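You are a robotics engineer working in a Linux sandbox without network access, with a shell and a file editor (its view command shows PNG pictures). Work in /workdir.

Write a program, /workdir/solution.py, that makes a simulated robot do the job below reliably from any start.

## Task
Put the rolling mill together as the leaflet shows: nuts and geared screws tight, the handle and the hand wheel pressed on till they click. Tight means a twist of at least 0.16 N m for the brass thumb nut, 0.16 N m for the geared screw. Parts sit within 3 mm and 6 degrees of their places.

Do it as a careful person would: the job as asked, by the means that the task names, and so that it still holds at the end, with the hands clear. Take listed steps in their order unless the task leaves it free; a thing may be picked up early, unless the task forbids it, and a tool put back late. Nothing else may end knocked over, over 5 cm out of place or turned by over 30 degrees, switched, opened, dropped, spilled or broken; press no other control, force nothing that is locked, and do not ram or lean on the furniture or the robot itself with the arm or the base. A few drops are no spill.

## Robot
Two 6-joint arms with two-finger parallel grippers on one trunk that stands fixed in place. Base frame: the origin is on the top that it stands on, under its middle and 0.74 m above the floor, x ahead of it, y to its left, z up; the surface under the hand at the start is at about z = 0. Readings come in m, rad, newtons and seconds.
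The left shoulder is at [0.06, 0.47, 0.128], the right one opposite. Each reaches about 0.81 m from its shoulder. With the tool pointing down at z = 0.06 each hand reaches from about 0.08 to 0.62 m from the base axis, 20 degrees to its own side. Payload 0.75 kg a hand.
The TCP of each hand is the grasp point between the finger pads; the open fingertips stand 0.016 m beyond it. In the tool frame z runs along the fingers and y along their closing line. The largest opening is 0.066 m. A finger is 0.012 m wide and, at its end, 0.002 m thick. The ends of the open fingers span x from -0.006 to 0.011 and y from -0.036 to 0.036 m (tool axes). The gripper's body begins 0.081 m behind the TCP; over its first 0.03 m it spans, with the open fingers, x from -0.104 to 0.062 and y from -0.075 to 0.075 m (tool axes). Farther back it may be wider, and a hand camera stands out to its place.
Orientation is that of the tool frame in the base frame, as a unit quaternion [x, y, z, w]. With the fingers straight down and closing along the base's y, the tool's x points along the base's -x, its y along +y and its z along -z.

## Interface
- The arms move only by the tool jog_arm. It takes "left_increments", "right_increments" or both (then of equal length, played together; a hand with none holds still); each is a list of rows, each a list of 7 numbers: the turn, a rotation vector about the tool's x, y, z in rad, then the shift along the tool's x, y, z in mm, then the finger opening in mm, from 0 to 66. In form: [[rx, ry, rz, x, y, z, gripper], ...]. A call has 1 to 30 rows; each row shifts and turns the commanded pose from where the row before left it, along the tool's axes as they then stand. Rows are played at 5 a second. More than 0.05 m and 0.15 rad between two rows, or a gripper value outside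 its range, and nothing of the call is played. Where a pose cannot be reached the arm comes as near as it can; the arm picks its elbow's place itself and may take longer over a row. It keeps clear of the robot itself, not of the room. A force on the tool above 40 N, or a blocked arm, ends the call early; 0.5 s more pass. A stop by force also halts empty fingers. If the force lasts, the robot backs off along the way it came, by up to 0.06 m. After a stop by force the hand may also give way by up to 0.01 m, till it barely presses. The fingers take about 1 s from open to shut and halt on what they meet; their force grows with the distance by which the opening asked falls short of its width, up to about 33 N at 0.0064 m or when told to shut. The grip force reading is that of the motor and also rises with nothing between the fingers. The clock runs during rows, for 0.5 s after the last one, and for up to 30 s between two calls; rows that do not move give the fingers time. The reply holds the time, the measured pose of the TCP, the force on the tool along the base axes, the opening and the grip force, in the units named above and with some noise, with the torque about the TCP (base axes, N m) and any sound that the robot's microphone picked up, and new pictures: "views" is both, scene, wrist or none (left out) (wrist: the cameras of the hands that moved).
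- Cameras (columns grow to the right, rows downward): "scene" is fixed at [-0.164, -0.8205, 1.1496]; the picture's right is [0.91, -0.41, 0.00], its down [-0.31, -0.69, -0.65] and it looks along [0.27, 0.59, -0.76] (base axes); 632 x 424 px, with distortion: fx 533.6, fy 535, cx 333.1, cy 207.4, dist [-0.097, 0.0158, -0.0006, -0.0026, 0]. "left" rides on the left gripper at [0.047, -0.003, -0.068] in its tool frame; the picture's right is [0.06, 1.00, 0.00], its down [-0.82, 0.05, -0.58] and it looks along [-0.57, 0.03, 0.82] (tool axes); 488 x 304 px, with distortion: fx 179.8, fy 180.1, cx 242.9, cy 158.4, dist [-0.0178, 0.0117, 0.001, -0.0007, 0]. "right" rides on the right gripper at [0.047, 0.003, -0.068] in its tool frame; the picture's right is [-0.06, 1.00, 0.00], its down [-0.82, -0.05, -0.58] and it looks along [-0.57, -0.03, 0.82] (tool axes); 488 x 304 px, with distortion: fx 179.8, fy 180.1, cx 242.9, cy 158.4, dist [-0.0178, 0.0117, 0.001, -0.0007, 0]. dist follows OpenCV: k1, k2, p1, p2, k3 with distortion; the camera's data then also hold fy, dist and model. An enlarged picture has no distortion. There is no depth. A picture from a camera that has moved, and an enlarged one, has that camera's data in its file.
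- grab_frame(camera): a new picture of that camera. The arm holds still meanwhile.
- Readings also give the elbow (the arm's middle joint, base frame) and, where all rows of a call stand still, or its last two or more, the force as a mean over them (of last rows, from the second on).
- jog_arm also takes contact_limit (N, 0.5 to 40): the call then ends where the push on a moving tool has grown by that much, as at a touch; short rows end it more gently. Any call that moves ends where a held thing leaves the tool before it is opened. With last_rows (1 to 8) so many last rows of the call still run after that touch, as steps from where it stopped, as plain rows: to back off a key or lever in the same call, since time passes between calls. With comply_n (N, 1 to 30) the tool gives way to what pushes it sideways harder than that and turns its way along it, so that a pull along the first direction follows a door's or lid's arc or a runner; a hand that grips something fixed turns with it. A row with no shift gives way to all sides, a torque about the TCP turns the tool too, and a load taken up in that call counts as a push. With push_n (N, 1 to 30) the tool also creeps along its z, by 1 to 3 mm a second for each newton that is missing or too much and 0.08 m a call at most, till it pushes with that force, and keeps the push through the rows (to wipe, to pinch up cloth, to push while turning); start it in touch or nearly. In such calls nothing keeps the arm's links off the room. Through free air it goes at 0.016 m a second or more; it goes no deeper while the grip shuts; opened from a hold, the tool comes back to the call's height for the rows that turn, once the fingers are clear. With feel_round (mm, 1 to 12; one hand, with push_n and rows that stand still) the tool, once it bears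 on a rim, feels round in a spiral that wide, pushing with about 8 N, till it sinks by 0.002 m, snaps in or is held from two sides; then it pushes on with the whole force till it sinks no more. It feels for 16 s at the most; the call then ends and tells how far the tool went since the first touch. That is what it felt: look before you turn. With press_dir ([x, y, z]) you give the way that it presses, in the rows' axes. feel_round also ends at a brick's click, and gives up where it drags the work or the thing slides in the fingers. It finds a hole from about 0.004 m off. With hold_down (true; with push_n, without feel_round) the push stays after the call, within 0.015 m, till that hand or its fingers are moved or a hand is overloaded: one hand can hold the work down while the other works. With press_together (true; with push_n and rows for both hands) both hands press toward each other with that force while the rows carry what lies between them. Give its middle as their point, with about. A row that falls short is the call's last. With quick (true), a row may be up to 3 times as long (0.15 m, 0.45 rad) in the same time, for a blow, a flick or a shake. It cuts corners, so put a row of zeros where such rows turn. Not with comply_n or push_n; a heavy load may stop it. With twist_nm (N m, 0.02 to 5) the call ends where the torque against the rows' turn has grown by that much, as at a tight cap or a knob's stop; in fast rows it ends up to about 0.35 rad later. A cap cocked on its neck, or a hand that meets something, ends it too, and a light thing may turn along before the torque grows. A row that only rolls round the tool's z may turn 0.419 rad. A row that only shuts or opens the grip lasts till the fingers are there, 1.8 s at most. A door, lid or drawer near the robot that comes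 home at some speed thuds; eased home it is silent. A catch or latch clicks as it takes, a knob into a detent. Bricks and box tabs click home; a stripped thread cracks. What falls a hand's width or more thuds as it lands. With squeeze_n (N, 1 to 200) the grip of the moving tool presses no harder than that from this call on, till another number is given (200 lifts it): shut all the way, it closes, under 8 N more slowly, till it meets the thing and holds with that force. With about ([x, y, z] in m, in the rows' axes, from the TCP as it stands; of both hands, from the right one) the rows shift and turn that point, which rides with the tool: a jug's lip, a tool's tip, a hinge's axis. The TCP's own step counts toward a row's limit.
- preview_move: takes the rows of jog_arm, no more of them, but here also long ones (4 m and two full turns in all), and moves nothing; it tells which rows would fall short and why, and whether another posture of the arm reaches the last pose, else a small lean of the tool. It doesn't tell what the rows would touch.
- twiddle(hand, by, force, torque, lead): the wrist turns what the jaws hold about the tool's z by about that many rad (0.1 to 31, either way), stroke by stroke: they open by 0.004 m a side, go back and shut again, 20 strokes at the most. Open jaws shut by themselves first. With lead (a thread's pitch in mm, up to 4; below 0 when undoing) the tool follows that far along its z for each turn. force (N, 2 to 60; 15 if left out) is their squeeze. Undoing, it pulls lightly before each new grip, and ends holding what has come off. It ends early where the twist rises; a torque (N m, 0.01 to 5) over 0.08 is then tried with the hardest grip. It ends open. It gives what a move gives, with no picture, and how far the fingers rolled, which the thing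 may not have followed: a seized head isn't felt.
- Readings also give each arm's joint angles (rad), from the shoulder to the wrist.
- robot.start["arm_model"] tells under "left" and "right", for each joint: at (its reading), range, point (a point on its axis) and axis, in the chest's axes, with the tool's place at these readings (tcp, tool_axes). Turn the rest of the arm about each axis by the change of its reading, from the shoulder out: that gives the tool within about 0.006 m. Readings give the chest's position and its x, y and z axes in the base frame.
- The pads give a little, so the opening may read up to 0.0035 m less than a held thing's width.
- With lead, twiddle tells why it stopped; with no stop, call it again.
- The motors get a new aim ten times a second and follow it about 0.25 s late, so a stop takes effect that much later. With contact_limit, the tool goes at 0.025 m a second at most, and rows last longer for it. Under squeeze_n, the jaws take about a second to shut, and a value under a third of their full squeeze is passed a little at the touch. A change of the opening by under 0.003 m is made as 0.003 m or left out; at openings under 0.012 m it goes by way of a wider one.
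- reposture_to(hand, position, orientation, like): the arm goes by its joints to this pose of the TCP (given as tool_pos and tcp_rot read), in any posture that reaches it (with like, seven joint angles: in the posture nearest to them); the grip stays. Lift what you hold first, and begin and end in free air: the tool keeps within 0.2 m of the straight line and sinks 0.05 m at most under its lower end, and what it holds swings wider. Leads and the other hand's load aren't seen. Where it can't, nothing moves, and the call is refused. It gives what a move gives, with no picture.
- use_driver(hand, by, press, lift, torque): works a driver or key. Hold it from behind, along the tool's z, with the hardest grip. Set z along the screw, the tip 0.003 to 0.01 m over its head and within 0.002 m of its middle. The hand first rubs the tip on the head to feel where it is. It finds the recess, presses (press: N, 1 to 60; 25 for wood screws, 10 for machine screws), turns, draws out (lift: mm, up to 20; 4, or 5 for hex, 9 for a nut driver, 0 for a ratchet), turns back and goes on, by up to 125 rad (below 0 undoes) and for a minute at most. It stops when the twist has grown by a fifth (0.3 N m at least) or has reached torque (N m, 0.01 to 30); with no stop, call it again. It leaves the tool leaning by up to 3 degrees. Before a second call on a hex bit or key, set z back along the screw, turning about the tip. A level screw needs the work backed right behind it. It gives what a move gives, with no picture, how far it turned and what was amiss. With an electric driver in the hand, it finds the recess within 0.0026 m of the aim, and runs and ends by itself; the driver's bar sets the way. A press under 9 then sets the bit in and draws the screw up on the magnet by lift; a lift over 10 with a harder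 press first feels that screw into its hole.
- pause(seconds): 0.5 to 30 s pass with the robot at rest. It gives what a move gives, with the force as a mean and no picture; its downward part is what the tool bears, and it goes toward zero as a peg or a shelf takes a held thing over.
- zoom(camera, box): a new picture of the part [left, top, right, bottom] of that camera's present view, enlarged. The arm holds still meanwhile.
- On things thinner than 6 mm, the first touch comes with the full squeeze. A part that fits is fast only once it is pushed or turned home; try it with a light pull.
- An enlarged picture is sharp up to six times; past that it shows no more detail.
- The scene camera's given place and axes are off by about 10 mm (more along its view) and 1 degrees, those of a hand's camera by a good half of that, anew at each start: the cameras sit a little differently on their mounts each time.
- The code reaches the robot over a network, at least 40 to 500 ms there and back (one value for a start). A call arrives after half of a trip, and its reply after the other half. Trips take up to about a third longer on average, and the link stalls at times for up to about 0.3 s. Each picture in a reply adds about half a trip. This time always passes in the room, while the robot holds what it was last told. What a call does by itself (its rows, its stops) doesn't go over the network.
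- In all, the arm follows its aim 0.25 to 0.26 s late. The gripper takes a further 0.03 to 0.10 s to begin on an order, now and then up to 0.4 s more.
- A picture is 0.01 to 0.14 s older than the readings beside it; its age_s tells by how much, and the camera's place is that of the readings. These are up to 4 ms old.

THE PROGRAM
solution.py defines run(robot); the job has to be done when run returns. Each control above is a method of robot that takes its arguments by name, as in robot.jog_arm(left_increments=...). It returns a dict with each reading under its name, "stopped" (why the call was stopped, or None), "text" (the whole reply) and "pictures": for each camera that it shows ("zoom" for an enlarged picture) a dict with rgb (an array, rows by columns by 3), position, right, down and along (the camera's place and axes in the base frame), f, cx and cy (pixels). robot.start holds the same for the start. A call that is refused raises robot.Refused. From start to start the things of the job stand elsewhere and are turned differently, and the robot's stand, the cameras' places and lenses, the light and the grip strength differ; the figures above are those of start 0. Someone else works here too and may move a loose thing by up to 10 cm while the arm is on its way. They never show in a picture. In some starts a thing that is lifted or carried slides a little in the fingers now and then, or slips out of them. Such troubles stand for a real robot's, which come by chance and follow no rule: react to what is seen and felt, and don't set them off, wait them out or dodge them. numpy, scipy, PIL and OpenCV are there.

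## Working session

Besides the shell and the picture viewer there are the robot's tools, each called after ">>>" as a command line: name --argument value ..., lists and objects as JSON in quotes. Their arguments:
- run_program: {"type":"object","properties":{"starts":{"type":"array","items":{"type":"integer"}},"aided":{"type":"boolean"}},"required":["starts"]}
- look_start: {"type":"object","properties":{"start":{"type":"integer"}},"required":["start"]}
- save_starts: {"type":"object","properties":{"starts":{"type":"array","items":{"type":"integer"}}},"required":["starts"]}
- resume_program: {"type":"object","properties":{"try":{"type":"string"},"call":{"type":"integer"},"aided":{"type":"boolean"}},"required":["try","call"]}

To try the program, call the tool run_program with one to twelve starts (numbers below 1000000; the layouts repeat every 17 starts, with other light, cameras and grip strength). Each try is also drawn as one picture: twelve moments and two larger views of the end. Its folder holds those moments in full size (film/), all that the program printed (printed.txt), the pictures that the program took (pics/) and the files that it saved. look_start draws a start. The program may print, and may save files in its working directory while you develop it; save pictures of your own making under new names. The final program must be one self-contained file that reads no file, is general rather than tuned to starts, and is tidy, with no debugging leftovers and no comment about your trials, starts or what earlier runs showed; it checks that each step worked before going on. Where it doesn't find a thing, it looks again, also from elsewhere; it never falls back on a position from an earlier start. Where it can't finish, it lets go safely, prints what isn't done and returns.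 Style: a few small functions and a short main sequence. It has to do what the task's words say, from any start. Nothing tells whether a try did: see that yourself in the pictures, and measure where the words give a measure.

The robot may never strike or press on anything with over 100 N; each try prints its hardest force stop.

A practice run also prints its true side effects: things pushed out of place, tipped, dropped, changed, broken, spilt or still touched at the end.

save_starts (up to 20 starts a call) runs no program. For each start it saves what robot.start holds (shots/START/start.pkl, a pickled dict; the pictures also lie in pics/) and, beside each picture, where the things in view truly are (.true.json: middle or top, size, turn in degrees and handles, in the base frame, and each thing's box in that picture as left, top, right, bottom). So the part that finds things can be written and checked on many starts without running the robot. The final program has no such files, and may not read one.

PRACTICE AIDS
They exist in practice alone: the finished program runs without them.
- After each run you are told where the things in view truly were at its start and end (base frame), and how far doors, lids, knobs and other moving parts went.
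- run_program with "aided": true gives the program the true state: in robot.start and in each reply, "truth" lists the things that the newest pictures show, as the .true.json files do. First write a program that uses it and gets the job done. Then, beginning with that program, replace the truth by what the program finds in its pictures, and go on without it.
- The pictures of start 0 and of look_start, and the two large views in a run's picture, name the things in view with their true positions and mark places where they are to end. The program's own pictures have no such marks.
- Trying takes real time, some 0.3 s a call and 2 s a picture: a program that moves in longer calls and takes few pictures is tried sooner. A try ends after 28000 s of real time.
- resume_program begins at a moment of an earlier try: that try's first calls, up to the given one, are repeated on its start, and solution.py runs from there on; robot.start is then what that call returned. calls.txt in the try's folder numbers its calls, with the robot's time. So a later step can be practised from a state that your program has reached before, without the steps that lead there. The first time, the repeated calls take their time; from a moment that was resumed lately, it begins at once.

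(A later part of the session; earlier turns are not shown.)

>>> run_program --starts '[34,35,36,41,47,49,38,39,44,46,50]'

```text
start 34: the program ran to its end; ended at 1926 s after 1012 calls; force stops 2, the hardest at 45 N; side effects: none; picture: runs/027_start34/film.png
truly, at the start (base frame, m): mill frame middle [0.279, 0.048, 0.073], turned -95.0 degrees; short bronze bearing middle [0.15, 0.169, 0.011], turned 75.0 degrees; tall bronze bearing middle [0.424, -0.039, 0.018], turned -80.0 degrees; black pressure block middle [0.143, 0.228, 0.009], turned -108.0 degrees; short bronze bearing middle [0.189, 0.521, 0.011], turned 24.0 degrees; tall bronze bearing middle [0.406, 0.105, 0.018], turned 41.0 degrees; black pressure block middle [0.522, 0.302, 0.009], turned 99.0 degrees; plain roller middle [0.383, 0.304, 0.032], turned -180.0 degrees; grooved roller middle [0.445, 0.317, 0.032], turned -180.0 degrees; gear guard middle [0.276, 0.413, 0.058], turned -90.0 degrees; feed table middle [0.374, -0.431, 0.033], turned -95.0 degrees; red bridge middle [0.432, -0.157, 0.03], turned -90.0 degrees; mill washer middle [0.281, -0.197, 0.018], turned -90.0 degrees; mill washer middle [0.239, -0.198, 0.018], turned -90.0 degrees; brass gear middle [0.142, -0.237, 0.015], turned 160.0 degrees; brass thumb nut middle [0.276, -0.239, 0.016], turned -83.0 degrees
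truly, at the end (base frame, m): mill frame middle [0.277, 0.021, 0.073], turned -74.0 degrees; tall bronze bearing middle [0.29, -0.026, 0.074], turned -75.0 degrees; short bronze bearing middle [0.29, -0.026, 0.045], turned 105.0 degrees; tall bronze bearing middle [0.264, 0.067, 0.074], turned 106.0 degrees; black pressure block middle [0.29, -0.026, 0.1], turned 105.0 degrees; plain roller middle [0.279, 0.013, 0.057], turned 15.0 degrees; grooved roller middle [0.276, 0.027, 0.09], turned 15.0 degrees; gear guard middle [0.257, 0.092, 0.063], turned -75.0 degrees; feed table middle [0.237, 0.009, 0.047], turned 107.0 degrees; red bridge middle [0.278, 0.021, 0.139], turned -74.0 degrees; brass gear middle [0.277, 0.021, 0.165], turned 150.0 degrees; geared screw middle [0.291, -0.025, 0.136], turned 60.0 degrees; brass thumb nut middle [0.239, 0.06, 0.137], turned 133.0 degrees; geared screw middle [0.264, 0.068, 0.136], turned -119.0 degrees; black tee handle middle [0.277, 0.021, 0.183], turned -74.0 degrees; hand wheel middle [0.298, -0.059, 0.057], turned 15.0 degrees

start 35: the program ran to its end; ended at 1907 s after 911 calls; force stops 0; side effects: none; picture: runs/027_start35/film.png
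truly, at the start (base frame, m): mill frame middle [0.303, 0.03, 0.073], turned -89.0 degrees; short bronze bearing middle [0.403, 0.079, 0.011], turned -36.0 degrees; tall bronze bearing middle [0.441, 0.156, 0.018], turned -98.0 degrees; black pressure block middle [0.323, 0.254, 0.018], turned 6.0 degrees; short bronze bearing middle [0.122, 0.153, 0.011], turned -12.0 degrees; tall bronze bearing middle [0.277, 0.285, 0.027], turned -13.0 degrees; black pressure block middle [0.135, 0.049, 0.009], turned 132.0 degrees; plain roller middle [0.378, 0.309, 0.032], turned 178.0 degrees; grooved roller middle [0.441, 0.319, 0.032], turned 178.0 degrees; gear guard middle [0.277, 0.423, 0.058], turned -93.0 degrees; feed table middle [0.503, -0.416, 0.033], turned 72.0 degrees; red bridge middle [0.429, -0.175, 0.03], turned -90.0 degrees; mill washer middle [0.278, -0.215, 0.018], turned -90.0 degrees; mill washer middle [0.236, -0.215, 0.018], turned -90.0 degrees; brass gear middle [0.282, -0.411, 0.015], turned -88.0 degrees; brass thumb nut middle [0.191, -0.014, 0.007], turned 31.0 degrees
truly, at the end (base frame, m): mill frame middle [0.303, 0.03, 0.073], turned -89.0 degrees; short bronze bearing middle [0.302, 0.079, 0.045], turned -89.0 degrees; tall bronze bearing middle [0.302, 0.079, 0.074], turned -89.0 degrees; black pressure block middle [0.303, -0.018, 0.1], turned 91.0 degrees; short bronze bearing middle [0.303, -0.018, 0.045], turned 91.0 degrees; tall bronze bearing middle [0.303, -0.018, 0.074], turned 91.0 degrees; plain roller middle [0.303, 0.022, 0.057], turned 0.0 degrees; grooved roller middle [0.303, 0.036, 0.09], turned -179.0 degrees; gear guard middle [0.302, 0.104, 0.063], turned -89.0 degrees; feed table middle [0.26, 0.029, 0.047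], turned -89.0 degrees; red bridge middle [0.302, 0.029, 0.139], turned -89.0 degrees; brass gear middle [0.302, 0.03, 0.165], turned -31.0 degrees; brass thumb nut middle [0.276, 0.077, 0.137], turned 84.0 degrees; geared screw middle [0.301, 0.077, 0.136], turned 108.0 degrees; geared screw middle [0.303, -0.019, 0.136], turned 149.0 degrees; black tee handle middle [0.302, 0.03, 0.183], turned 91.0 degrees

start 36: the program ran to its end; ended at 1640 s after 885 calls; force stops 0; side effects: none; picture: runs/027_start36/film.png
truly, at the start (base frame, m): mill frame middle [0.291, 0.032, 0.073], turned -89.0 degrees; short bronze bearing middle [0.151, 0.048, 0.011], turned -105.0 degrees; tall bronze bearing middle [0.16, 0.169, 0.018], turned -37.0 degrees; black pressure block middle [0.376, 0.522, 0.009], turned -8.0 degrees; short bronze bearing middle [0.533, 0.325, 0.011], turned -140.0 degrees; tall bronze bearing middle [0.403, -0.009, 0.018], turned 78.0 degrees; black pressure block middle [0.419, 0.117, 0.009], turned -140.0 degrees; plain roller middle [0.386, 0.318, 0.032], turned -178.0 degrees; grooved roller middle [0.448, 0.333, 0.032], turned -178.0 degrees; gear guard middle [0.277, 0.424, 0.058], turned -88.0 degrees; feed table middle [0.555, -0.349, 0.033], turned 37.0 degrees; red bridge middle [0.42, -0.165, 0.03], turned -88.0 degrees; mill washer middle [0.27, -0.21, 0.018], turned -88.0 degrees; mill washer middle [0.228, -0.211, 0.018], turned -88.0 degrees; brass gear middle [0.191, -0.406, 0.015], turned -95.0 degrees; brass thumb nut middle [0.444, 0.051, 0.007], turned -102.0 degrees
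truly, at the end (base frame, m): mill frame middle [0.291, 0.032, 0.073], turned -89.0 degrees; tall bronze bearing middle [0.291, -0.017, 0.074], turned 90.0 degrees; black pressure block middle [0.291, -0.017, 0.1], turned -90.0 degrees; short bronze bearing middle [0.291, -0.017, 0.045], turned -90.0 degrees; tall bronze bearing middle [0.29, 0.08, 0.074], turned 91.0 degrees; black pressure block middle [0.29, 0.08, 0.1], turned -89.0 degrees; plain roller middle [0.291, 0.024, 0.057], turned 0.0 degrees; grooved roller middle [0.291, 0.039, 0.09], turned -180.0 degrees; gear guard middle [0.289, 0.105, 0.063], turned -89.0 degrees; feed table middle [0.249, 0.031, 0.047], turned -89.0 degrees; red bridge middle [0.291, 0.032, 0.139], turned -89.0 degrees; brass gear middle [0.291, 0.032, 0.165], turned 170.0 degrees; brass thumb nut middle [0.264, 0.079, 0.137], turned -114.0 degrees; geared screw middle [0.291, 0.08, 0.136], turned -100.0 degrees; geared screw middle [0.292, -0.016, 0.136], turned 48.0 degrees; black tee handle middle [0.291, 0.032, 0.183], turned 90.0 degrees

start 41: the program ran to its end; ended at 2024 s after 947 calls; force stops 0; side effects: none; picture: runs/027_start41/film.png
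truly, at the start (base frame, m): mill frame middle [0.304, 0.04, 0.073], turned -90.0 degrees; short bronze bearing middle [0.519, 0.322, 0.011], turned 150.0 degrees; tall bronze bearing middle [0.168, -0.023, 0.018], turned 37.0 degrees; black pressure block middle [0.221, 0.317, 0.018], turned -5.0 degrees; short bronze bearing middle [0.109, 0.132, 0.011], turned -130.0 degrees; tall bronze bearing middle [0.452, 0.104, 0.018], turned 3.0 degrees; black pressure block middle [0.283, 0.532, 0.009], turned -10.0 degrees; plain roller middle [0.381, 0.29, 0.032], turned 180.0 degrees; grooved roller middle [0.443, 0.303, 0.032], turned 180.0 degrees; gear guard middle [0.274, 0.4, 0.058], turned -90.0 degrees; feed table middle [0.412, -0.44, 0.033], turned -172.0 degrees; red bridge middle [0.429, -0.175, 0.03], turned -90.0 degrees; mill washer middle [0.278, -0.215, 0.018], turned -90.0 degrees; mill washer middle [0.236, -0.215, 0.018], turned -90.0 degrees; brass gear middle [0.253, -0.403, 0.015], turned 86.0 degrees; brass thumb nut middle [0.093, -0.225, 0.007], turned -140.0 degrees
truly, at the end (base frame, m): mill frame middle [0.304, 0.04, 0.073], turned -90.0 degrees; short bronze bearing middle [0.304, -0.008, 0.045], turned 90.0 degrees; tall bronze bearing middle [0.304, -0.008, 0.074], turned -90.0 degrees; black pressure block middle [0.304, 0.089, 0.1], turned 90.0 degrees; tall bronze bearing middle [0.304, 0.089, 0.074], turned 90.0 degrees; plain roller middle [0.304, 0.033, 0.057], turned -180.0 degrees; gear guard middle [0.304, 0.115, 0.063], turned -90.0 degrees; feed table middle [0.262, 0.04, 0.047], turned 91.0 degrees; red bridge middle [0.304, 0.04, 0.139], turned -90.0 degrees; mill washer middle [0.278, 0.088, 0.129], turned -49.0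 degrees; mill washer middle [0.33, -0.008, 0.129], turned -27.0 degrees; brass gear middle [0.253, -0.403, 0.015], turned 86.0 degrees; geared screw middle [0.303, -0.008, 0.136], turned 71.0 degrees; brass thumb nut middle [0.278, 0.088, 0.137], turned 31.0 degrees; geared screw middle [0.304, 0.088, 0.136], turned 130.0 degrees; black tee handle middle [0.183, -0.168, 0.011], turned 148.0 degrees

start 47: the program ran to its end; ended at 1560 s after 857 calls; force stops 0; side effects: none; picture: runs/027_start47/film.png
truly, at the start (base frame, m): mill frame middle [0.307, 0.036, 0.073], turned -96.0 degrees; short bronze bearing middle [0.461, -0.035, 0.011], turned 162.0 degrees; tall bronze bearing middle [0.303, 0.241, 0.027], turned -21.0 degrees; black pressure block middle [0.454, 0.059, 0.009], turned 124.0 degrees; short bronze bearing middle [0.369, 0.543, 0.011], turned 111.0 degrees; tall bronze bearing middle [0.385, 0.45, 0.027], turned 16.0 degrees; black pressure block middle [0.195, 0.091, 0.009], turned 147.0 degrees; plain roller middle [0.389, 0.313, 0.032], turned 178.0 degrees; grooved roller middle [0.451, 0.324, 0.032], turned 178.0 degrees; gear guard middle [0.286, 0.426, 0.058], turned -92.0 degrees; feed table middle [0.543, -0.322, 0.033], turned 132.0 degrees; red bridge middle [0.458, -0.199, 0.03], turned 86.0 degrees; mill washer middle [0.278, -0.215, 0.018], turned -90.0 degrees; mill washer middle [0.236, -0.215, 0.018], turned -90.0 degrees; brass gear middle [0.26, -0.396, 0.015], turned 15.0 degrees; brass thumb nut middle [0.113, 0.08, 0.007], turned -104.0 degrees
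truly, at the end (base frame, m): mill frame middle [0.308, 0.036, 0.073], turned -96.0 degrees; tall bronze bearing middle [0.312, 0.085, 0.074], turned 84.0 degrees; black pressure block middle [0.303, -0.011, 0.1], turned 84.0 degrees; short bronze bearing middle [0.303, -0.011, 0.045], turned 84.0 degrees; tall bronze bearing middle [0.303, -0.012, 0.074], turned 84.0 degrees; plain roller middle [0.307, 0.029, 0.057], turned -6.0 degrees; grooved roller middle [0.308, 0.043, 0.09], turned 174.0 degrees; gear guard middle [0.315, 0.111, 0.063], turned -95.0 degrees; feed table middle [0.265, 0.04, 0.047], turned -96.0 degrees; red bridge middle [0.307, 0.036, 0.139], turned 84.0 degrees; mill washer middle [0.286, 0.086, 0.129], turned -43.0 degrees; brass gear middle [0.307, 0.036, 0.165], turned 55.0 degrees; geared screw middle [0.302, -0.012, 0.136], turned -119.0 degrees; geared screw middle [0.312, 0.084, 0.136], turned 126.0 degrees; black tee handle middle [0.307, 0.036, 0.183], turned 85.0 degrees; hand wheel middle [0.299, -0.045, 0.057], turned -6.0 degrees

start 49: the program ran to its end; ended at 1338 s after 566 calls; force stops 1, the hardest at 46 N; side effects: none; picture: runs/027_start49/film.png
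truly, at the start (base frame, m): mill frame middle [0.278, 0.029, 0.073], turned -94.0 degrees; short bronze bearing middle [0.207, 0.517, 0.011], turned -73.0 degrees; tall bronze bearing middle [0.398, 0.174, 0.023], turned -5.0 degrees; black pressure block middle [0.324, 0.276, 0.018], turned -42.0 degrees; short bronze bearing middle [0.141, -0.049, 0.011], turned -157.0 degrees; tall bronze bearing middle [0.455, 0.081, 0.018], turned 32.0 degrees; black pressure block middle [0.13, 0.211, 0.009], turned -134.0 degrees; plain roller middle [0.383, 0.304, 0.032], turned -180.0 degrees; grooved roller middle [0.445, 0.317, 0.032], turned -180.0 degrees; gear guard middle [0.276, 0.413, 0.058], turned -90.0 degrees; feed table middle [0.047, -0.176, 0.033], turned 32.0 degrees; red bridge middle [0.446, -0.171, 0.03], turned -90.0 degrees; mill washer middle [0.295, -0.21, 0.018], turned -90.0 degrees; mill washer middle [0.253, -0.21, 0.018], turned -90.0 degrees; brass gear middle [0.424, -0.405, 0.015], turned 90.0 degrees; brass thumb nut middle [0.123, -0.119, 0.007], turned -32.0 degrees
truly, at the end (base frame, m): mill frame middle [0.278, 0.028, 0.073], turned -94.0 degrees; short bronze bearing middle [0.207, 0.517, 0.011], turned -73.0 degrees; tall bronze bearing middle [0.398, 0.174, 0.023], turned -5.0 degrees; black pressure block middle [0.324, 0.276, 0.018], turned -42.0 degrees; short bronze bearing middle [0.123, -0.039, 0.011], turned -179.0 degrees; tall bronze bearing middle [0.455, 0.081, 0.018], turned 32.0 degrees; black pressure block middle [0.13, 0.211, 0.009], turned -134.0 degrees; plain roller middle [0.383, 0.304, 0.032], turned -180.0 degrees; grooved roller middle [0.445, 0.317, 0.032], turned -180.0 degrees; gear guard middle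 [0.276, 0.413, 0.058], turned -90.0 degrees; feed table middle [0.047, -0.176, 0.033], turned 32.0 degrees; red bridge middle [0.446, -0.171, 0.03], turned -90.0 degrees; mill washer middle [0.295, -0.21, 0.018], turned -90.0 degrees; mill washer middle [0.253, -0.21, 0.018], turned -90.0 degrees; brass gear middle [0.424, -0.405, 0.015], turned 90.0 degrees; brass thumb nut middle [0.123, -0.119, 0.007], turned -32.0 degrees

start 38: the program ran to its end; ended at 1693 s after 940 calls; force stops 0; side effects: none; picture: runs/027_start38/film.png
truly, at the start (base frame, m): mill frame middle [0.318, -0.011, 0.073], turned -87.0 degrees; short bronze bearing middle [0.189, 0.006, 0.011], turned 175.0 degrees; tall bronze bearing middle [0.523, 0.285, 0.018], turned -22.0 degrees; black pressure block middle [0.461, 0.074, 0.009], turned -126.0 degrees; short bronze bearing middle [0.438, -0.02, 0.011], turned -103.0 degrees; tall bronze bearing middle [0.106, 0.028, 0.018], turned 87.0 degrees; black pressure block middle [0.202, 0.48, 0.009], turned 161.0 degrees; plain roller middle [0.383, 0.254, 0.032], turned -180.0 degrees; grooved roller middle [0.445, 0.267, 0.032], turned -180.0 degrees; gear guard middle [0.276, 0.363, 0.058], turned -90.0 degrees; feed table middle [0.578, -0.306, 0.033], turned 28.0 degrees; red bridge middle [0.429, -0.225, 0.03], turned -90.0 degrees; mill washer middle [0.278, -0.265, 0.018], turned -90.0 degrees; mill washer middle [0.236, -0.265, 0.018], turned -90.0 degrees; brass gear middle [0.12, -0.233, 0.015], turned 7.0 degrees; brass thumb nut middle [0.426, -0.099, 0.007], turned 145.0 degrees
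truly, at the end (base frame, m): mill frame middle [0.318, -0.011, 0.073], turned -87.0 degrees; tall bronze bearing middle [0.321, -0.059, 0.074], turned 93.0 degrees; black pressure block middle [0.315, 0.037, 0.1], turned -87.0 degrees; short bronze bearing middle [0.321, -0.059, 0.045], turned -87.0 degrees; black pressure block middle [0.321, -0.059, 0.1], turned 93.0 degrees; plain roller middle [0.318, -0.018, 0.057], turned 3.0 degrees; grooved roller middle [0.318, -0.005, 0.09], turned -177.0 degrees; gear guard middle [0.313, 0.064, 0.063], turned -86.0 degrees; feed table middle [0.276, -0.013, 0.047], turned -86.0 degrees; red bridge middle [0.318, -0.011, 0.139], turned -87.0 degrees; mill washer middle [0.348, -0.057, 0.129], turned -56.0 degrees; brass gear middle [0.318, -0.01, 0.165], turned -30.0 degrees; brass thumb nut middle [0.289, 0.036, 0.137], turned -177.0 degrees; geared screw middle [0.321, -0.059, 0.136], turned 162.0 degrees; brass thumb nut middle [0.347, -0.057, 0.137], turned -117.0 degrees; geared screw middle [0.315, 0.037, 0.136], turned 120.0 degrees

start 39: the program ran to its end; ended at 2133 s after 943 calls; force stops 0; side effects: none; picture: runs/027_start39/film.png
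truly, at the start (base frame, m): mill frame middle [0.302, 0.031, 0.073], turned -94.0 degrees; short bronze bearing middle [0.431, 0.111, 0.011], turned 52.0 degrees; tall bronze bearing middle [0.294, 0.348, 0.027], turned 1.0 degrees; black pressure block middle [0.095, 0.248, 0.009], turned 1.0 degrees; short bronze bearing middle [0.215, 0.513, 0.011], turned 12.0 degrees; tall bronze bearing middle [0.347, 0.167, 0.023], turned 9.0 degrees; black pressure block middle [0.172, 0.131, 0.009], turned -99.0 degrees; plain roller middle [0.383, 0.304, 0.032], turned -180.0 degrees; grooved roller middle [0.445, 0.317, 0.032], turned -180.0 degrees; gear guard middle [0.276, 0.413, 0.058], turned -90.0 degrees; feed table middle [0.228, -0.381, 0.023], turned -105.0 degrees; red bridge middle [0.429, -0.175, 0.03], turned -90.0 degrees; mill washer middle [0.278, -0.215, 0.018], turned -90.0 degrees; mill washer middle [0.236, -0.215, 0.018], turned -90.0 degrees; brass gear middle [0.256, -0.41, 0.015], turned -58.0 degrees; brass thumb nut middle [0.149, 0.035, 0.007], turned -129.0 degrees
truly, at the end (base frame, m): mill frame middle [0.302, 0.031, 0.073], turned -94.0 degrees; short bronze bearing middle [0.305, 0.08, 0.045], turned -94.0 degrees; tall bronze bearing middle [0.299, -0.017, 0.074], turned -94.0 degrees; black pressure block middle [0.298, -0.017, 0.1], turned 86.0 degrees; short bronze bearing middle [0.299, -0.017, 0.045], turned -94.0 degrees; tall bronze bearing middle [0.305, 0.08, 0.074], turned 86.0 degrees; plain roller middle [0.301, 0.023, 0.057], turned -4.0 degrees; grooved roller middle [0.302, 0.038, 0.09], turned 176.0 degrees; gear guard middle [0.307, 0.105, 0.063], turned -94.0 degrees; feed table middle [0.261, 0.034, 0.047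], turned -94.0 degrees; red bridge middle [0.302, 0.031, 0.139], turned -94.0 degrees; brass gear middle [0.303, 0.031, 0.165], turned -15.0 degrees; brass thumb nut middle [0.279, 0.081, 0.137], turned -119.0 degrees; geared screw middle [0.299, -0.017, 0.136], turned 26.0 degrees; geared screw middle [0.306, 0.079, 0.136], turned 125.0 degrees; black tee handle middle [0.303, 0.031, 0.183], turned 85.0 degrees

start 44: the program ran to its end; ended at 2402 s after 1226 calls; force stops 0; side effects: none; picture: runs/027_start44/film.png
truly, at the start (base frame, m): mill frame middle [0.327, 0.057, 0.073], turned -89.0 degrees; short bronze bearing middle [0.433, 0.178, 0.02], turned 152.0 degrees; tall bronze bearing middle [0.141, 0.198, 0.018], turned -101.0 degrees; black pressure block middle [0.213, 0.208, 0.018], turned -65.0 degrees; tall bronze bearing middle [0.313, 0.263, 0.027], turned 153.0 degrees; black pressure block middle [0.341, 0.518, 0.009], turned 123.0 degrees; plain roller middle [0.383, 0.303, 0.032], turned 180.0 degrees; grooved roller middle [0.445, 0.316, 0.032], turned -180.0 degrees; gear guard middle [0.276, 0.413, 0.058], turned -90.0 degrees; feed table middle [0.517, -0.399, 0.033], turned 129.0 degrees; red bridge middle [0.429, -0.175, 0.03], turned -90.0 degrees; mill washer middle [0.278, -0.215, 0.018], turned -90.0 degrees; brass gear middle [0.342, -0.453, 0.015], turned -109.0 degrees; brass thumb nut middle [0.415, -0.043, 0.007], turned 127.0 degrees; geared screw middle [0.519, -0.239, 0.026], turned -6.0 degrees; brass thumb nut middle [0.451, 0.05, 0.007], turned 38.0 degrees
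truly, at the end (base frame, m): mill frame middle [0.327, 0.057, 0.073], turned -89.0 degrees; short bronze bearing middle [0.327, 0.106, 0.045], turned 91.0 degrees; tall bronze bearing middle [0.328, 0.009, 0.074], turned -89.0 degrees; short bronze bearing middle [0.328, 0.009, 0.045], turned -89.0 degrees; tall bronze bearing middle [0.327, 0.106, 0.074], turned -89.0 degrees; black pressure block middle [0.328, 0.009, 0.1], turned 91.0 degrees; plain roller middle [0.328, 0.05, 0.057], turned 1.0 degrees; grooved roller middle [0.328, 0.063, 0.09], turned -179.0 degrees; gear guard middle [0.325, 0.131, 0.063], turned -89.0 degrees; feed table middle [0.286, 0.056, 0.047], turned 91.0 degrees; red bridge middle [0.328, 0.057, 0.139], turned -88.0 degrees; brass gear middle [0.328, 0.056, 0.165], turned -32.0 degrees; brass thumb nut middle [0.355, 0.01, 0.137], turned 109.0 degrees; geared screw middle [0.329, 0.009, 0.136], turned 41.0 degrees; brass thumb nut middle [0.3, 0.105, 0.137], turned 6.0 degrees; geared screw middle [0.326, 0.105, 0.136], turned -64.0 degrees

start 46: the program ran to its end; ended at 1802 s after 936 calls; force stops 0; side effects: none; picture: runs/027_start46/film.png
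truly, at the start (base frame, m): mill frame middle [0.299, 0.044, 0.073], turned -88.0 degrees; short bronze bearing middle [0.16, 0.033, 0.011], turned -144.0 degrees; tall bronze bearing middle [0.468, 0.158, 0.023], turned 1.0 degrees; black pressure block middle [0.296, 0.231, 0.018], turned -112.0 degrees; short bronze bearing middle [0.244, 0.504, 0.011], turned -21.0 degrees; tall bronze bearing middle [0.13, 0.297, 0.018], turned -23.0 degrees; black pressure block middle [0.105, 0.164, 0.009], turned -118.0 degrees; plain roller middle [0.388, 0.304, 0.032], turned 180.0 degrees; grooved roller middle [0.45, 0.317, 0.032], turned 180.0 degrees; gear guard middle [0.281, 0.414, 0.058], turned -90.0 degrees; feed table middle [0.414, -0.161, 0.042], turned -1.0 degrees; red bridge middle [0.57, -0.27, 0.021], turned -136.0 degrees; mill washer middle [0.278, -0.215, 0.018], turned -90.0 degrees; mill washer middle [0.236, -0.215, 0.018], turned -90.0 degrees; brass gear middle [0.092, -0.124, 0.015], turned 154.0 degrees; brass thumb nut middle [0.396, -0.286, 0.016], turned 26.0 degrees
truly, at the end (base frame, m): mill frame middle [0.299, 0.044, 0.073], turned -88.0 degrees; tall bronze bearing middle [0.298, 0.092, 0.074], turned 92.0 degrees; black pressure block middle [0.298, 0.092, 0.1], turned -88.0 degrees; short bronze bearing middle [0.3, -0.005, 0.045], turned -89.0 degrees; tall bronze bearing middle [0.3, -0.004, 0.074], turned -89.0 degrees; black pressure block middle [0.3, -0.004, 0.1], turned -90.0 degrees; plain roller middle [0.299, 0.036, 0.057], turned 1.0 degrees; grooved roller middle [0.299, 0.051, 0.09], turned -178.0 degrees; gear guard middle [0.297, 0.118, 0.063], turned -88.0 degrees; feed table middle [0.257, 0.042, 0.047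], turned 92.0 degrees; red bridge middle [0.299, 0.043, 0.139], turned -88.0 degrees; brass gear middle [0.299, 0.043, 0.165], turned 159.0 degrees; geared screw middle [0.298, 0.091, 0.136], turned -40.0 degrees; brass thumb nut middle [0.272, 0.091, 0.137], turned -62.0 degrees; geared screw middle [0.3, -0.005, 0.136], turned 101.0 degrees; black tee handle middle [0.299, 0.043, 0.183], turned 92.0 degrees

start 50: the program ran to its end; ended at 1756 s after 894 calls; force stops 0; side effects: none; picture: runs/027_start50/film.png
truly, at the start (base frame, m): mill frame middle [0.309, 0.018, 0.073], turned -91.0 degrees; short bronze bearing middle [0.156, 0.049, 0.011], turned -126.0 degrees; tall bronze bearing middle [0.325, 0.507, 0.018], turned -13.0 degrees; black pressure block middle [0.245, 0.489, 0.009], turned -52.0 degrees; short bronze bearing middle [0.26, 0.222, 0.02], turned 33.0 degrees; tall bronze bearing middle [0.427, 0.412, 0.027], turned -172.0 degrees; black pressure block middle [0.042, 0.277, 0.009], turned -111.0 degrees; plain roller middle [0.4, 0.282, 0.032], turned -178.0 degrees; grooved roller middle [0.462, 0.297, 0.032], turned -178.0 degrees; gear guard middle [0.29, 0.387, 0.058], turned -88.0 degrees; feed table middle [0.115, -0.096, 0.033], turned 91.0 degrees; red bridge middle [0.429, -0.175, 0.03], turned -90.0 degrees; mill washer middle [0.278, -0.215, 0.018], turned -90.0 degrees; mill washer middle [0.236, -0.215, 0.018], turned -90.0 degrees; brass gear middle [0.362, -0.374, 0.022], turned -145.0 degrees; brass thumb nut middle [0.184, -0.005, 0.007], turned -170.0 degrees
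truly, at the end (base frame, m): mill frame middle [0.309, 0.018, 0.073], turned -91.0 degrees; tall bronze bearing middle [0.308, -0.031, 0.074], turned -91.0 degrees; black pressure block middle [0.308, -0.03, 0.1], turned -91.0 degrees; short bronze bearing middle [0.308, -0.031, 0.045], turned 89.0 degrees; tall bronze bearing middle [0.31, 0.066, 0.074], turned -91.0 degrees; plain roller middle [0.309, 0.011, 0.057], turned -2.0 degrees; grooved roller middle [0.309, 0.025, 0.09], turned 179.0 degrees; gear guard middle [0.31, 0.092, 0.063], turned -91.0 degrees; feed table middle [0.267, 0.018, 0.047], turned -91.0 degrees; red bridge middle [0.31, 0.018, 0.139], turned -91.0 degrees; brass gear middle [0.31, 0.018, 0.165], turned -18.0 degrees; brass thumb nut middle [0.335, -0.031, 0.137], turned 117.0 degrees; geared screw middle [0.311, 0.066, 0.136], turned 108.0 degrees; brass thumb nut middle [0.284, 0.066, 0.137], turned -131.0 degrees; geared screw middle [0.309, -0.03, 0.136], turned 116.0 degrees; black tee handle middle [0.31, 0.018, 0.183], turned 91.0 degrees
```

```bash
cd /workdir/dev; cat ov.sh o.sh; for n in 34 35 36 41 47 49 38 39 44 46 50; do echo "== $n"; grep -aE "MISHAP|SLIP|FAILED|no plan|none known|END|Error|missing \['" ../runs/027_start$n/out.txt | cut -c1-170 | head -14; done
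```

```text
#!/bin/bash
# ov.sh run_start [lines]
grep -E "DROPPED|FAILED|MISHAP|END|no plan|none known|Trace|Error|search [0-9]|survey" /workdir/runs/${1/_/_start}/out.txt | grep -v "slipped out" | sed -E 's/np.float64//g; s/ +/ /g; s/\[ /[/g; s/\.0,/,/g; s/\.0\]/]/g; s/^\[[0-9]+ [0-9]+s /[/' | sed -E 's/(DROPPED[^]]*\]).*/\1/; s/(survey [0-9]+).*(missing.*)/\1 \2/' | sed -E "s/\[\('[a-z ]+', //; s/MISHAP the/M/" | cut -c1-110 | head -${2:-40} | tail -n +${3:-1}
#!/bin/bash
# o.sh run_start 'from pattern' [lines] [width]
sed -n "/$2/,\$p" /workdir/runs/*${1/_/_start}/out.txt | sed -E 's/np.float64//g; s/ +/ /g; s/\[ /[/g' | cut -c1-${4:-260} | head -${3:-60}
== 34
[603 1114s v176] MISHAP the right arm was stopped: stopped in row 2 (right hand): the force on the tool passed its limit at 40 N (the readings are from after the stop); t
[616 1138s v177] MISHAP the right arm was stopped: stopped in row 13 (right hand): the arm was blocked (hand on something outside); the commanded pose is now the measured
[628 1160s v178] MISHAP the right arm was stopped: stopped in row 7 (right hand): the arm was blocked (hand on something outside); the commanded pose is now the measured 
[630 1163s v178] FAILED 14
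[659 1206s v193] MISHAP the geared screw is not in the mill [277.  67. 245.]
[713 1329s v213] MISHAP the geared screw is not in the mill [241.  24. 241.]
[724 1364s v216] MISHAP the left arm was stopped: stopped in row 4 (left hand): the force on the tool passed its limit at 45 N (the readings are from after the stop); the
[1012 1926s v268] END 1 3
== 35
[88 208s v41] MISHAP the short bearing is not where it was [401.  81.  51.]
[911 1906s v238] END 0 0
== 36
[885 1640s v230] END 0 0
== 41
[84 168s v39] world [('robot', [54.0, 0.0, 130.0], 0.0), ('wall', [350.0, 677.0, 400.0], 0.0), ('wall', [760.0, 50.0, 400.0], 0.0), ('frame', [305.0, 39.0, 76.0], 0.0), (
[278 605s v112] MISHAP the feed table is not there [ 412. -464.  136.]
[821 1732s v225] survey 1 [('hand wheel', [257.0, -323.0, 38.0], np.float64(0.81), 89), ('handle', [182.0, -170.0, 11.0], np.float64(0.87), 84)] missing ['brass gear']
[883 1859s v255] survey 2 [('hand wheel', [258.0, -323.0, 38.0], np.float64(0.79), 90), ('handle', [183.0, -171.0, 12.0], np.float64(0.88), 84)] missing ['brass gear']
[945 1989s v285] survey 3 [('hand wheel', [257.0, -323.0, 38.0], np.float64(0.78), 90), ('handle', [182.0, -171.0, 15.0], np.float64(0.88), 78)] missing ['brass gear']
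[945 1989s v285] none known
[945 1989s v285] FAILED 17
[947 2024s v285] END 0 0
== 47
[857 1560s v224] END 0 0
== 49
[83 141s v39] world [('robot', [54.0, 0.0, 130.0], 0.0), ('wall', [350.0, 707.0, 400.0], 0.0), ('wall', [760.0, 50.0, 400.0], 0.0), ('frame', [313.0, 10.0, 76.0], 0.0), (
[118 237s v52] MISHAP the short bearing has shifted in the fingers [318.  60. 151.]
[137 278s v57] MISHAP the short bearing is not where it was [167.   5.  50.]
[178 372s v72] MISHAP the short bearing has shifted in the fingers [320.  59. 152.]
[226 464s v88] MISHAP the short bearing has shifted in the fingers [318.  60. 151.]
[297 627s v113] MISHAP the short bearing does not go in [326.  59. 150.]
[383 814s v138] MISHAP the short bearing does not go in [318.  54. 152.]
[425 902s v153] MISHAP the short bearing has shifted in the fingers [319.  58. 157.]
[445 954s v158] MISHAP the short bearing is not where it was [154. -43.  50.]
[458 992s v162] MISHAP the short bearing is not where it was [154. -29.  47.]
[472 1038s v166] MISHAP the short bearing is not where it was [154. -30.  44.]
[551 1260s v202] survey 1 [('geared screw', [376.0, -241.0, 38.0], np.float64(0.83), 1), ('hand wheel', [284.0, -334.0, 37.0], np.float64(0.77), 89), ('washer', [269.0, -
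[554 1298s v203] MISHAP the short bearing is not where it was [239. 532.  45.]
[562 1333s v205] MISHAP the left arm was stopped: stopped in row 13 (left hand): the arm was blocked (hand on something outside); the commanded pose is now the measured o
== 38
[940 1693s v229] END 0 0
== 39
[88 221s v41] MISHAP the short bearing is not where it was [425. 117.  50.]
[102 258s v45] MISHAP the short bearing slipped out of the fingers [452.  68.  62.]
[943 2133s v245] END 0 0
== 44
[320 568s v126] MISHAP the gear guard slipped out of the fingers [271. 413. 137.]
[336 625s v130] MISHAP the gear guard slipped out of the fingers [265. 413. 150.]
[408 767s v156] SLIP the washer slipped out of the fingers [ 2.18 -1.34 11.45]
[423 794s v163] MISHAP the washer is not where it was [296. 104. 180.]
[560 1145s v217] MISHAP the washer is not where it was [ 339. -431.   42.]
[573 1180s v222] MISHAP the washer is not where it was [ 495. -345.   47.]
[679 1397s v268] MISHAP the washer has shifted in the fingers [347.  14. 176.]
[921 1833s v303] SLIP the geared screw slipped out of the fingers [323.26  11.04  69.36]
[921 1833s v303] MISHAP the geared screw slipped out of the fingers [ 337. -219.  235.]
[1226 2402s v357] END 0 0
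== 46
[184 364s v78] MISHAP the tall bearing is not where it was [461. 149.  66.]
[622 1179s v194] MISHAP the geared screw has shifted in the fingers [293.  87. 198.]
[936 1802s v251] END 0 0
== 50
[894 1756s v223] END 0 0
```

```bash
cd /workdir/dev; head -30 ../runs/027_start49/out.txt | cut -c1-330; echo; head -16 ../runs/027_start41/out.txt | cut -c1-1300; cat sv.py lib.py
```

```text
[12 17s v5] find [331.  17.  30.] 0.45454545454545453
[14 21s v6] frame look failed 0.22955523672883787
[16 25s v7] frame look failed 0.34338138925294887
[18 30s v8] frame look failed 0.3208020050125313
[20 33s v9] frame look failed 0.2892998678996037
[22 38s v10] frame look failed 0.33034571062740076
[25 47s v11] frame look failed 0.31978319783197834
[27 53s v12] right frame 0.75 [20.9 44.3 -6.3  0.4 -2.8 -8.1] [0.79 0.13]
[29 57s v13] right frame 0.87 [-0.  -1.4  0.5 -0.4  0.3 -0.1] [0.87 0.09]
[31 60s v14] right frame 0.84 [ 0.1 -1.7 -0.7 -0.2 -0.   0.1] [0.88 0.19]
[33 63s v15] right frame 0.83 [-0.  -1.1 -0.6 -0.1  0.   0.1] [0.76 0.07]
[83 141s v39] wall 677.0
[83 141s v39] tilted short bearing [172. -57.  11.] 0.71 0.8 1
[83 141s v39] odd plain roller [([480.0, 316.0, 37.0], 0.41, 73), ([463.0, 337.0, 45.0], 0.4, 118), ([415.0, 361.0, 73.0], 0.38, 153), ([455.0, 353.0, 81.0], 0.38, 165), ([463.0, 336.0, 84.0], 0.37, 0)]
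[83 141s v39] odd tall bearing [([491.0, 50.0, 18.0], 0.8, 1), ([489.0, 77.0, 22.0], 0.63, 9), ([427.0, 191.0, 25.0], 0.54, 79), ([426.0, 188.0, 29.0], 0.53, 60), ([489.0, 79.0, 22.0], 0.29, 12)]
[83 141s v39] odd grooved roller [([419.0, 320.0, 24.0], 0.46, 97), ([465.0, 348.0, 43.0], 0.44, 120), ([485.0, 320.0, 18.0], 0.42, 96), ([456.0, 339.0, 69.0], 0.42, 166), ([483.0, 327.0, 26.0], 0.4, 106)]
[83 141s v39] odd pressure block [([480.0, 78.0, 15.0], 0.63, 174), ([455.0, -326.0, 31.0], 0.57, 74), ([457.0, -325.0, 27.0], 0.55, 94), ([360.0, 283.0, 19.0], 0.55, 20), ([456.0, -330.0, 26.0], 0.0, 76)]
[83 141s v39] odd gear guard [([250.0, 309.0, 51.0], 0.65, 160), ([251.0, 296.0, 44.0], 0.63, 114), ([302.0, 434.0, 54.0], 0.45, 168), ([284.0, 456.0, 52.0], 0.44, 81), ([448.0, -153.0, 40.0], 0.0, 83)]
[83 141s v39] odd bridge [([465.0, -200.0, 29.0], 0.9, 0), ([465.0, -200.0, 31.0], 0.9, 1), ([465.0, -200.0, 31.0], 0.9, 0), ([459.0, -196.0, 31.0], 0.72, 176), ([456.0, -180.0, 42.0], 0.55, 149)]
[83 141s v39] odd handle [([460.0, -311.0, 17.0], 0.93, 93), ([460.0, -311.0, 17.0], 0.93, 92), ([461.0, -312.0, 16.0], 0.84, 101), ([460.0, -311.0, 16.0], 0.84, 78), ([460.0, -311.0, 16.0], 0.81, 63)]
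[83 141s v39] world [('robot', [54.0, 0.0, 130.0], 0.0), ('wall', [350.0, 707.0, 400.0], 0.0), ('wall', [760.0, 50.0, 400.0], 0.0), ('frame', [313.0, 10.0, 76.0], 0.0), ('roller board', [376.0, -249.0, 16.0], np.float64(0.33)), ('parts board', [376.0, -249.0, 15.0], np.float64(0.87)), ('leaflet', [633.0, 2.0, 139.0], np.float64(
[83 141s v39] checkpoint start
[83 141s v39] STEP 0
[83 141s v39] PLAN short bearing [172. -57.  11.] left 1.1 w 29.2 tilt 8 8 drop 14.0 direct 
[86 179s v40]   identify short bearing ('short bearing', 0.76, array([-21.37,  -7.18,  -0.75]), 5)
[86 179s v40] PLAN short bearing [150. -65.  10.] left 1.5 w 29.2 tilt 11 8 drop 14.0 direct 
[91 187s v41]   at part 0.89 [ 0.1  0.5  1.3  0.  -0.1 -0. ] [-0.2  1.4  0.6]
[92 188s v41]   gripped 28.6 of 29.2 force 33.3
[94 191s v42]   in hand True 0.94 28.6 [-0.1 -1.   0.3 -0.1 -0.1  0.1]
[98 200s v44]   wide look 0.42

[12 19s v5] find [340.  56.  30.] 0.8352941176470589
[14 26s v6] left frame 0.88 [-1.9  1.3  1.8  0.3 -1.2  0.2] [0.86 0.11]
[16 31s v7] left frame 0.87 [-0.6  0.1 -0.1 -0.1 -0.1  0. ] [0.82 0.27]
[18 35s v8] left frame 0.85 [-0.6  0.2 -0.2 -0.   0.1  0. ] [0.82 0.08]
[20 41s v9] left frame 0.86 [-0.8 -0.8 -0.2 -0.1  0.1  0. ] [0.7  0.17]
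[23 50s v10] left frame 0.91 [-0.2  1.4  0.   0.2  0.  -0. ] [0.86 0.15]
[26 59s v11] right frame 0.82 [  6.3 -13.7   1.1  -0.5  -0.3  -0.1] [0.78 0.03]
[28 66s v12] right frame 0.77 [ 2.3  2.1 -0.4  0.4  0.3 -0.1] [0.79 0.09]
[30 71s v13] right frame 0.83 [ 0.5 -0.5 -0.4 -0.1  0.  -0. ] [0.84 0.1 ]
[32 75s v14] right frame 0.82 [-0.5  0.4  0.2  0.   0.1 -0. ] [0.95 0.05]
[34 78s v15] right frame 0.85 [-0.2 -0.4 -0.  -0.1  0.1  0. ] [0.78 0.1 ]
[84 168s v39] wall 647.0
[84 168s v39] odd brass gear [([271.0, 425.0, 30.0], 0.39, 98), ([271.0, 425.0, 29.0], 0.35, 100), ([272.0, 425.0, 29.0], 0.35, 100), ([237.0, 412.0, 30.0], 0.35, 93), ([507.0, 337.0, 36.0], 0.34, 90)]
[84 168s v39] world [('robot', [54.0, 0.0, 130.0], 0.0), ('wall', [350.0, 677.0, 400.0], 0.0), ('wall', [760.0, 50.0, 400.0], 0.0), ('frame', [305.0, 39.0, 76.0], 0.0), ('roller board', [341.0, 296.0, 16.0], np.float64(0.84)), ('parts board', [344.0, -232.0, 15.0], np.float64(0.88)), ('leaflet', [588.0, 29.0, 139.0], np.float64(0.9)), ('plain roller', [380.0, 290.0, 31.0], np.float64(0.83)), ('grooved roller', [442.0, 302.0, 31.0], np.float64(0.83)), ('hand wheel', [258.0, -322.0, 38.0], np.float64(0.79)), ('geared screw', [343.0, -224.0, 39.0], np.float64(0.77)), ('washer', [277.0, -217.0, 19.0], np.float64(0.98)), ('washer', [235.0, -217.0, 19.0], np.float64(0.96)), ('bridge', [429.0, -176.0, 29.0], np.float64(0.96)), ('gear guard', [274.0, 399.0, 58.0], np.float64(0.85)), ('tall bearing', [168.0, -25.0, 17.0], np.float64(0.93)), ('tall bearing', [453.0, 103.0, 17.0], np.float64(0.9)), ('short bearing', [109.0, 130.0, 11.0], np.float64(0.93)), ('short bearing', [518.0, 322.0, 11.0], np.float64(0.88)), ('pressure block', [220.0, 316.0, 18.0], np.float64(0.87)), ('handle', [182.0, -170.0, 13.0], np.float64(0.87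)), ('geared screw', [485.0, -322.0, 27.0], np.float64(0.78)), ('pressure block', [282.0, 532.0, 9.0], np.float64(0.76)), ('feed table', [411.0, -441.0, 33.0], np.float64(0
[84 168s v39] checkpoint start
[84 168s v39] STEP 0
"""sv.py RUNDIR cols scale n n n-m ... -> pics/m.png"""
import sys,cv2,glob
sys.path.insert(0,'/workdir/dev'); from showlog import sheet
ims=[];d=None
for a in sys.argv[3:]:
    if '_' in a: d=glob.glob(f'/workdir/runs/*{a.replace("_","_start")}')[0]; continue
    r=[int(x) for x in a.split('-')]
    ims+=[im[...,::-1] for n in range(r[0],r[-1]+1) if (im:=cv2.imread(f'{d}/views/{n:03d}.jpg')) is not None]
sheet(ims,'/workdir/pics/m.png',int(sys.argv[1]),float(sys.argv[2]))
import re, pickle, sys, json, time, os
sys.path.insert(0,'/workdir/dev')
exec(open('/workdir/dev/devlib.py').read())
for _f in ('kinem','parts','kinds','arm','calib','survey','sight','grasp','world','steps','start','plan'):
    if os.path.exists(f'/workdir/dev/{_f}.py'): exec(compile(open(f'/workdir/dev/{_f}.py').read(),_f+'.py','exec'))
class FakeRobot:
    def __init__(s,n=0): s.start=pickle.load(open(f'/workdir/shots/{n}/start.pkl','rb'))
import glob
def rundir(n): return sorted(glob.glob(f'/workdir/runs/01[01]_start{n}' if n<15 else f'/workdir/runs/012_start{n}'))[-1]
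def load(n,tags=None,d=None):
    d=d or rundir(n); L=pickle.load(open(d+'/log.pkl','rb')); st=pickle.load(open(d+'/extra.pkl','rb'))['state']
    out=[]
    for e in L:
        if tags and e['tag'] not in tags: continue
        er=st[:12] if e['side']==1 else st[12:24]
        a=Arm.__new__(Arm); a.side=e['side']; a.errors=er; a.q=e['q']; a.width=e['width']
        v=View(e['pic'],a); v.side=e['side']; v.tag=e['tag']; v.fingers=v.blockers([])[0]; out.append(v)
    return out,shift(*st[24:26])@spin(Z,np.degrees(st[26]))
def ortho(v,x,y,z,k=2,T=np.eye(4),grid=20):
    gx,gy=np.meshgrid(np.arange(x[0],x[1],1/k),np.arange(y[0],y[1],1/k),indexing='ij')
    u=v.project(apply(inv(v.camera)@T,np.dstack([gx,gy,np.full_like(gx,z)]))).astype(np.float32)
    im=cv2.remap(v.rgb,u[...,0],u[...,1],cv2.INTER_CUBIC)
    if grid:
        for a in range(int(np.ceil(x[0]/grid))*grid,int(x[1]),grid):
            cv2.putText(im,str(a),(0,int((a-x[0])*k)+4),0,.35,(255,0,255),1)
            for b in range(int(np.ceil(y[0]/grid))*grid,int(y[1]),grid): cv2.circle(im,(int((b-y[0])*k),int((a-x[0])*k)),1,(255,0,255),-1)
        for b in range(int(np.ceil(y[0]/grid))*grid,int(y[1]),grid): cv2.putText(im,str(b),(int((b-y[0])*k)-12,9),0,.33,(255,0,255),1)
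    return im
def truth(n):
    seen={}
    for f in glob.glob(f'/workdir/shots/{n}/pics/*.true.json'):
        for t in json.load(open(f))['things']: seen[t['name'],tuple(t['centre'])]=t
    return list(seen.values())
KK={k.name:k for k in PARTS+(FRAME,LEAFLET,ROLLER_BOARD,PARTS_BOARD,ROBOT,WALL,UNSEEN)}
def loadview(run,n):
    d=glob.glob(f'/workdir/runs/*{run.replace("_","_start")}')[0]; e=pickle.load(open(f'{d}/views/{n:03d}.pkl','rb'))
    a=Arm.__new__(Arm); a.side=e['side']; a.errors=e['errors']; a.q=e['q']; a.width=e['width']; a.held=None
    v=View(dict(rgb=cv2.imdecode(e['png'],1),f=e['f'],cx=e['cx'],cy=e['cy']),a); v.drawn=e['drawn']; v.things=[]
    for name,T,seat,grip in e['world'] or []:
        v.things.append(Thing(KK[name],T)); v.things[-1].seat,v.things[-1].grip=seat,grip
    return v
def cell_from(path,n=0):
    c=pickle.load(open(path,'rb')); cell=Cell(FakeRobot(n)); cell.things=[]; cal=cell.calibration
    for name,T,seat,grip in c['world']:
        cell.things.append(Thing(KK[name],T)); cell.things[-1].seat,cell.things[-1].grip=seat,grip
    cal.state,cal.covariance=c['state'],c['cov']
    if cell.things[1].kind is not WALL: cell.things.insert(1, Thing(WALL, shift(y=590 if n in (4, 8) else 640)))
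    if cell.things[2].kind is not WALL: cell.things.insert(2, Thing(WALL, shift(BACK_WALL, 400) @ spin(Z, -90)))
    cell.place_wall(cell.things[1].pose[1, 3])
    for a in cell.arms: a.errors=cal.state[cal.block(a)]
    cell.frame=[t for t in cell.things if t.kind is FRAME][0]; cell.boards=[t for t in cell.things if t.kind in (ROLLER_BOARD,PARTS_BOARD)]
    cell.rebuild_mill(); return cell
def say(*a): print(*a)
def dif(A, B):
    s = step_of(inv(A) @ B); return np.r_[s[:3], np.degrees(s[3:])].round(1)
```

```bash
cd /workdir/dev; python sv.py 3 0.6 027_49 1-6; cp ../pics/m.png ../pics/m1.png; python sv.py 6 0.33 027_41 16-39
```

```text
(no output)
```

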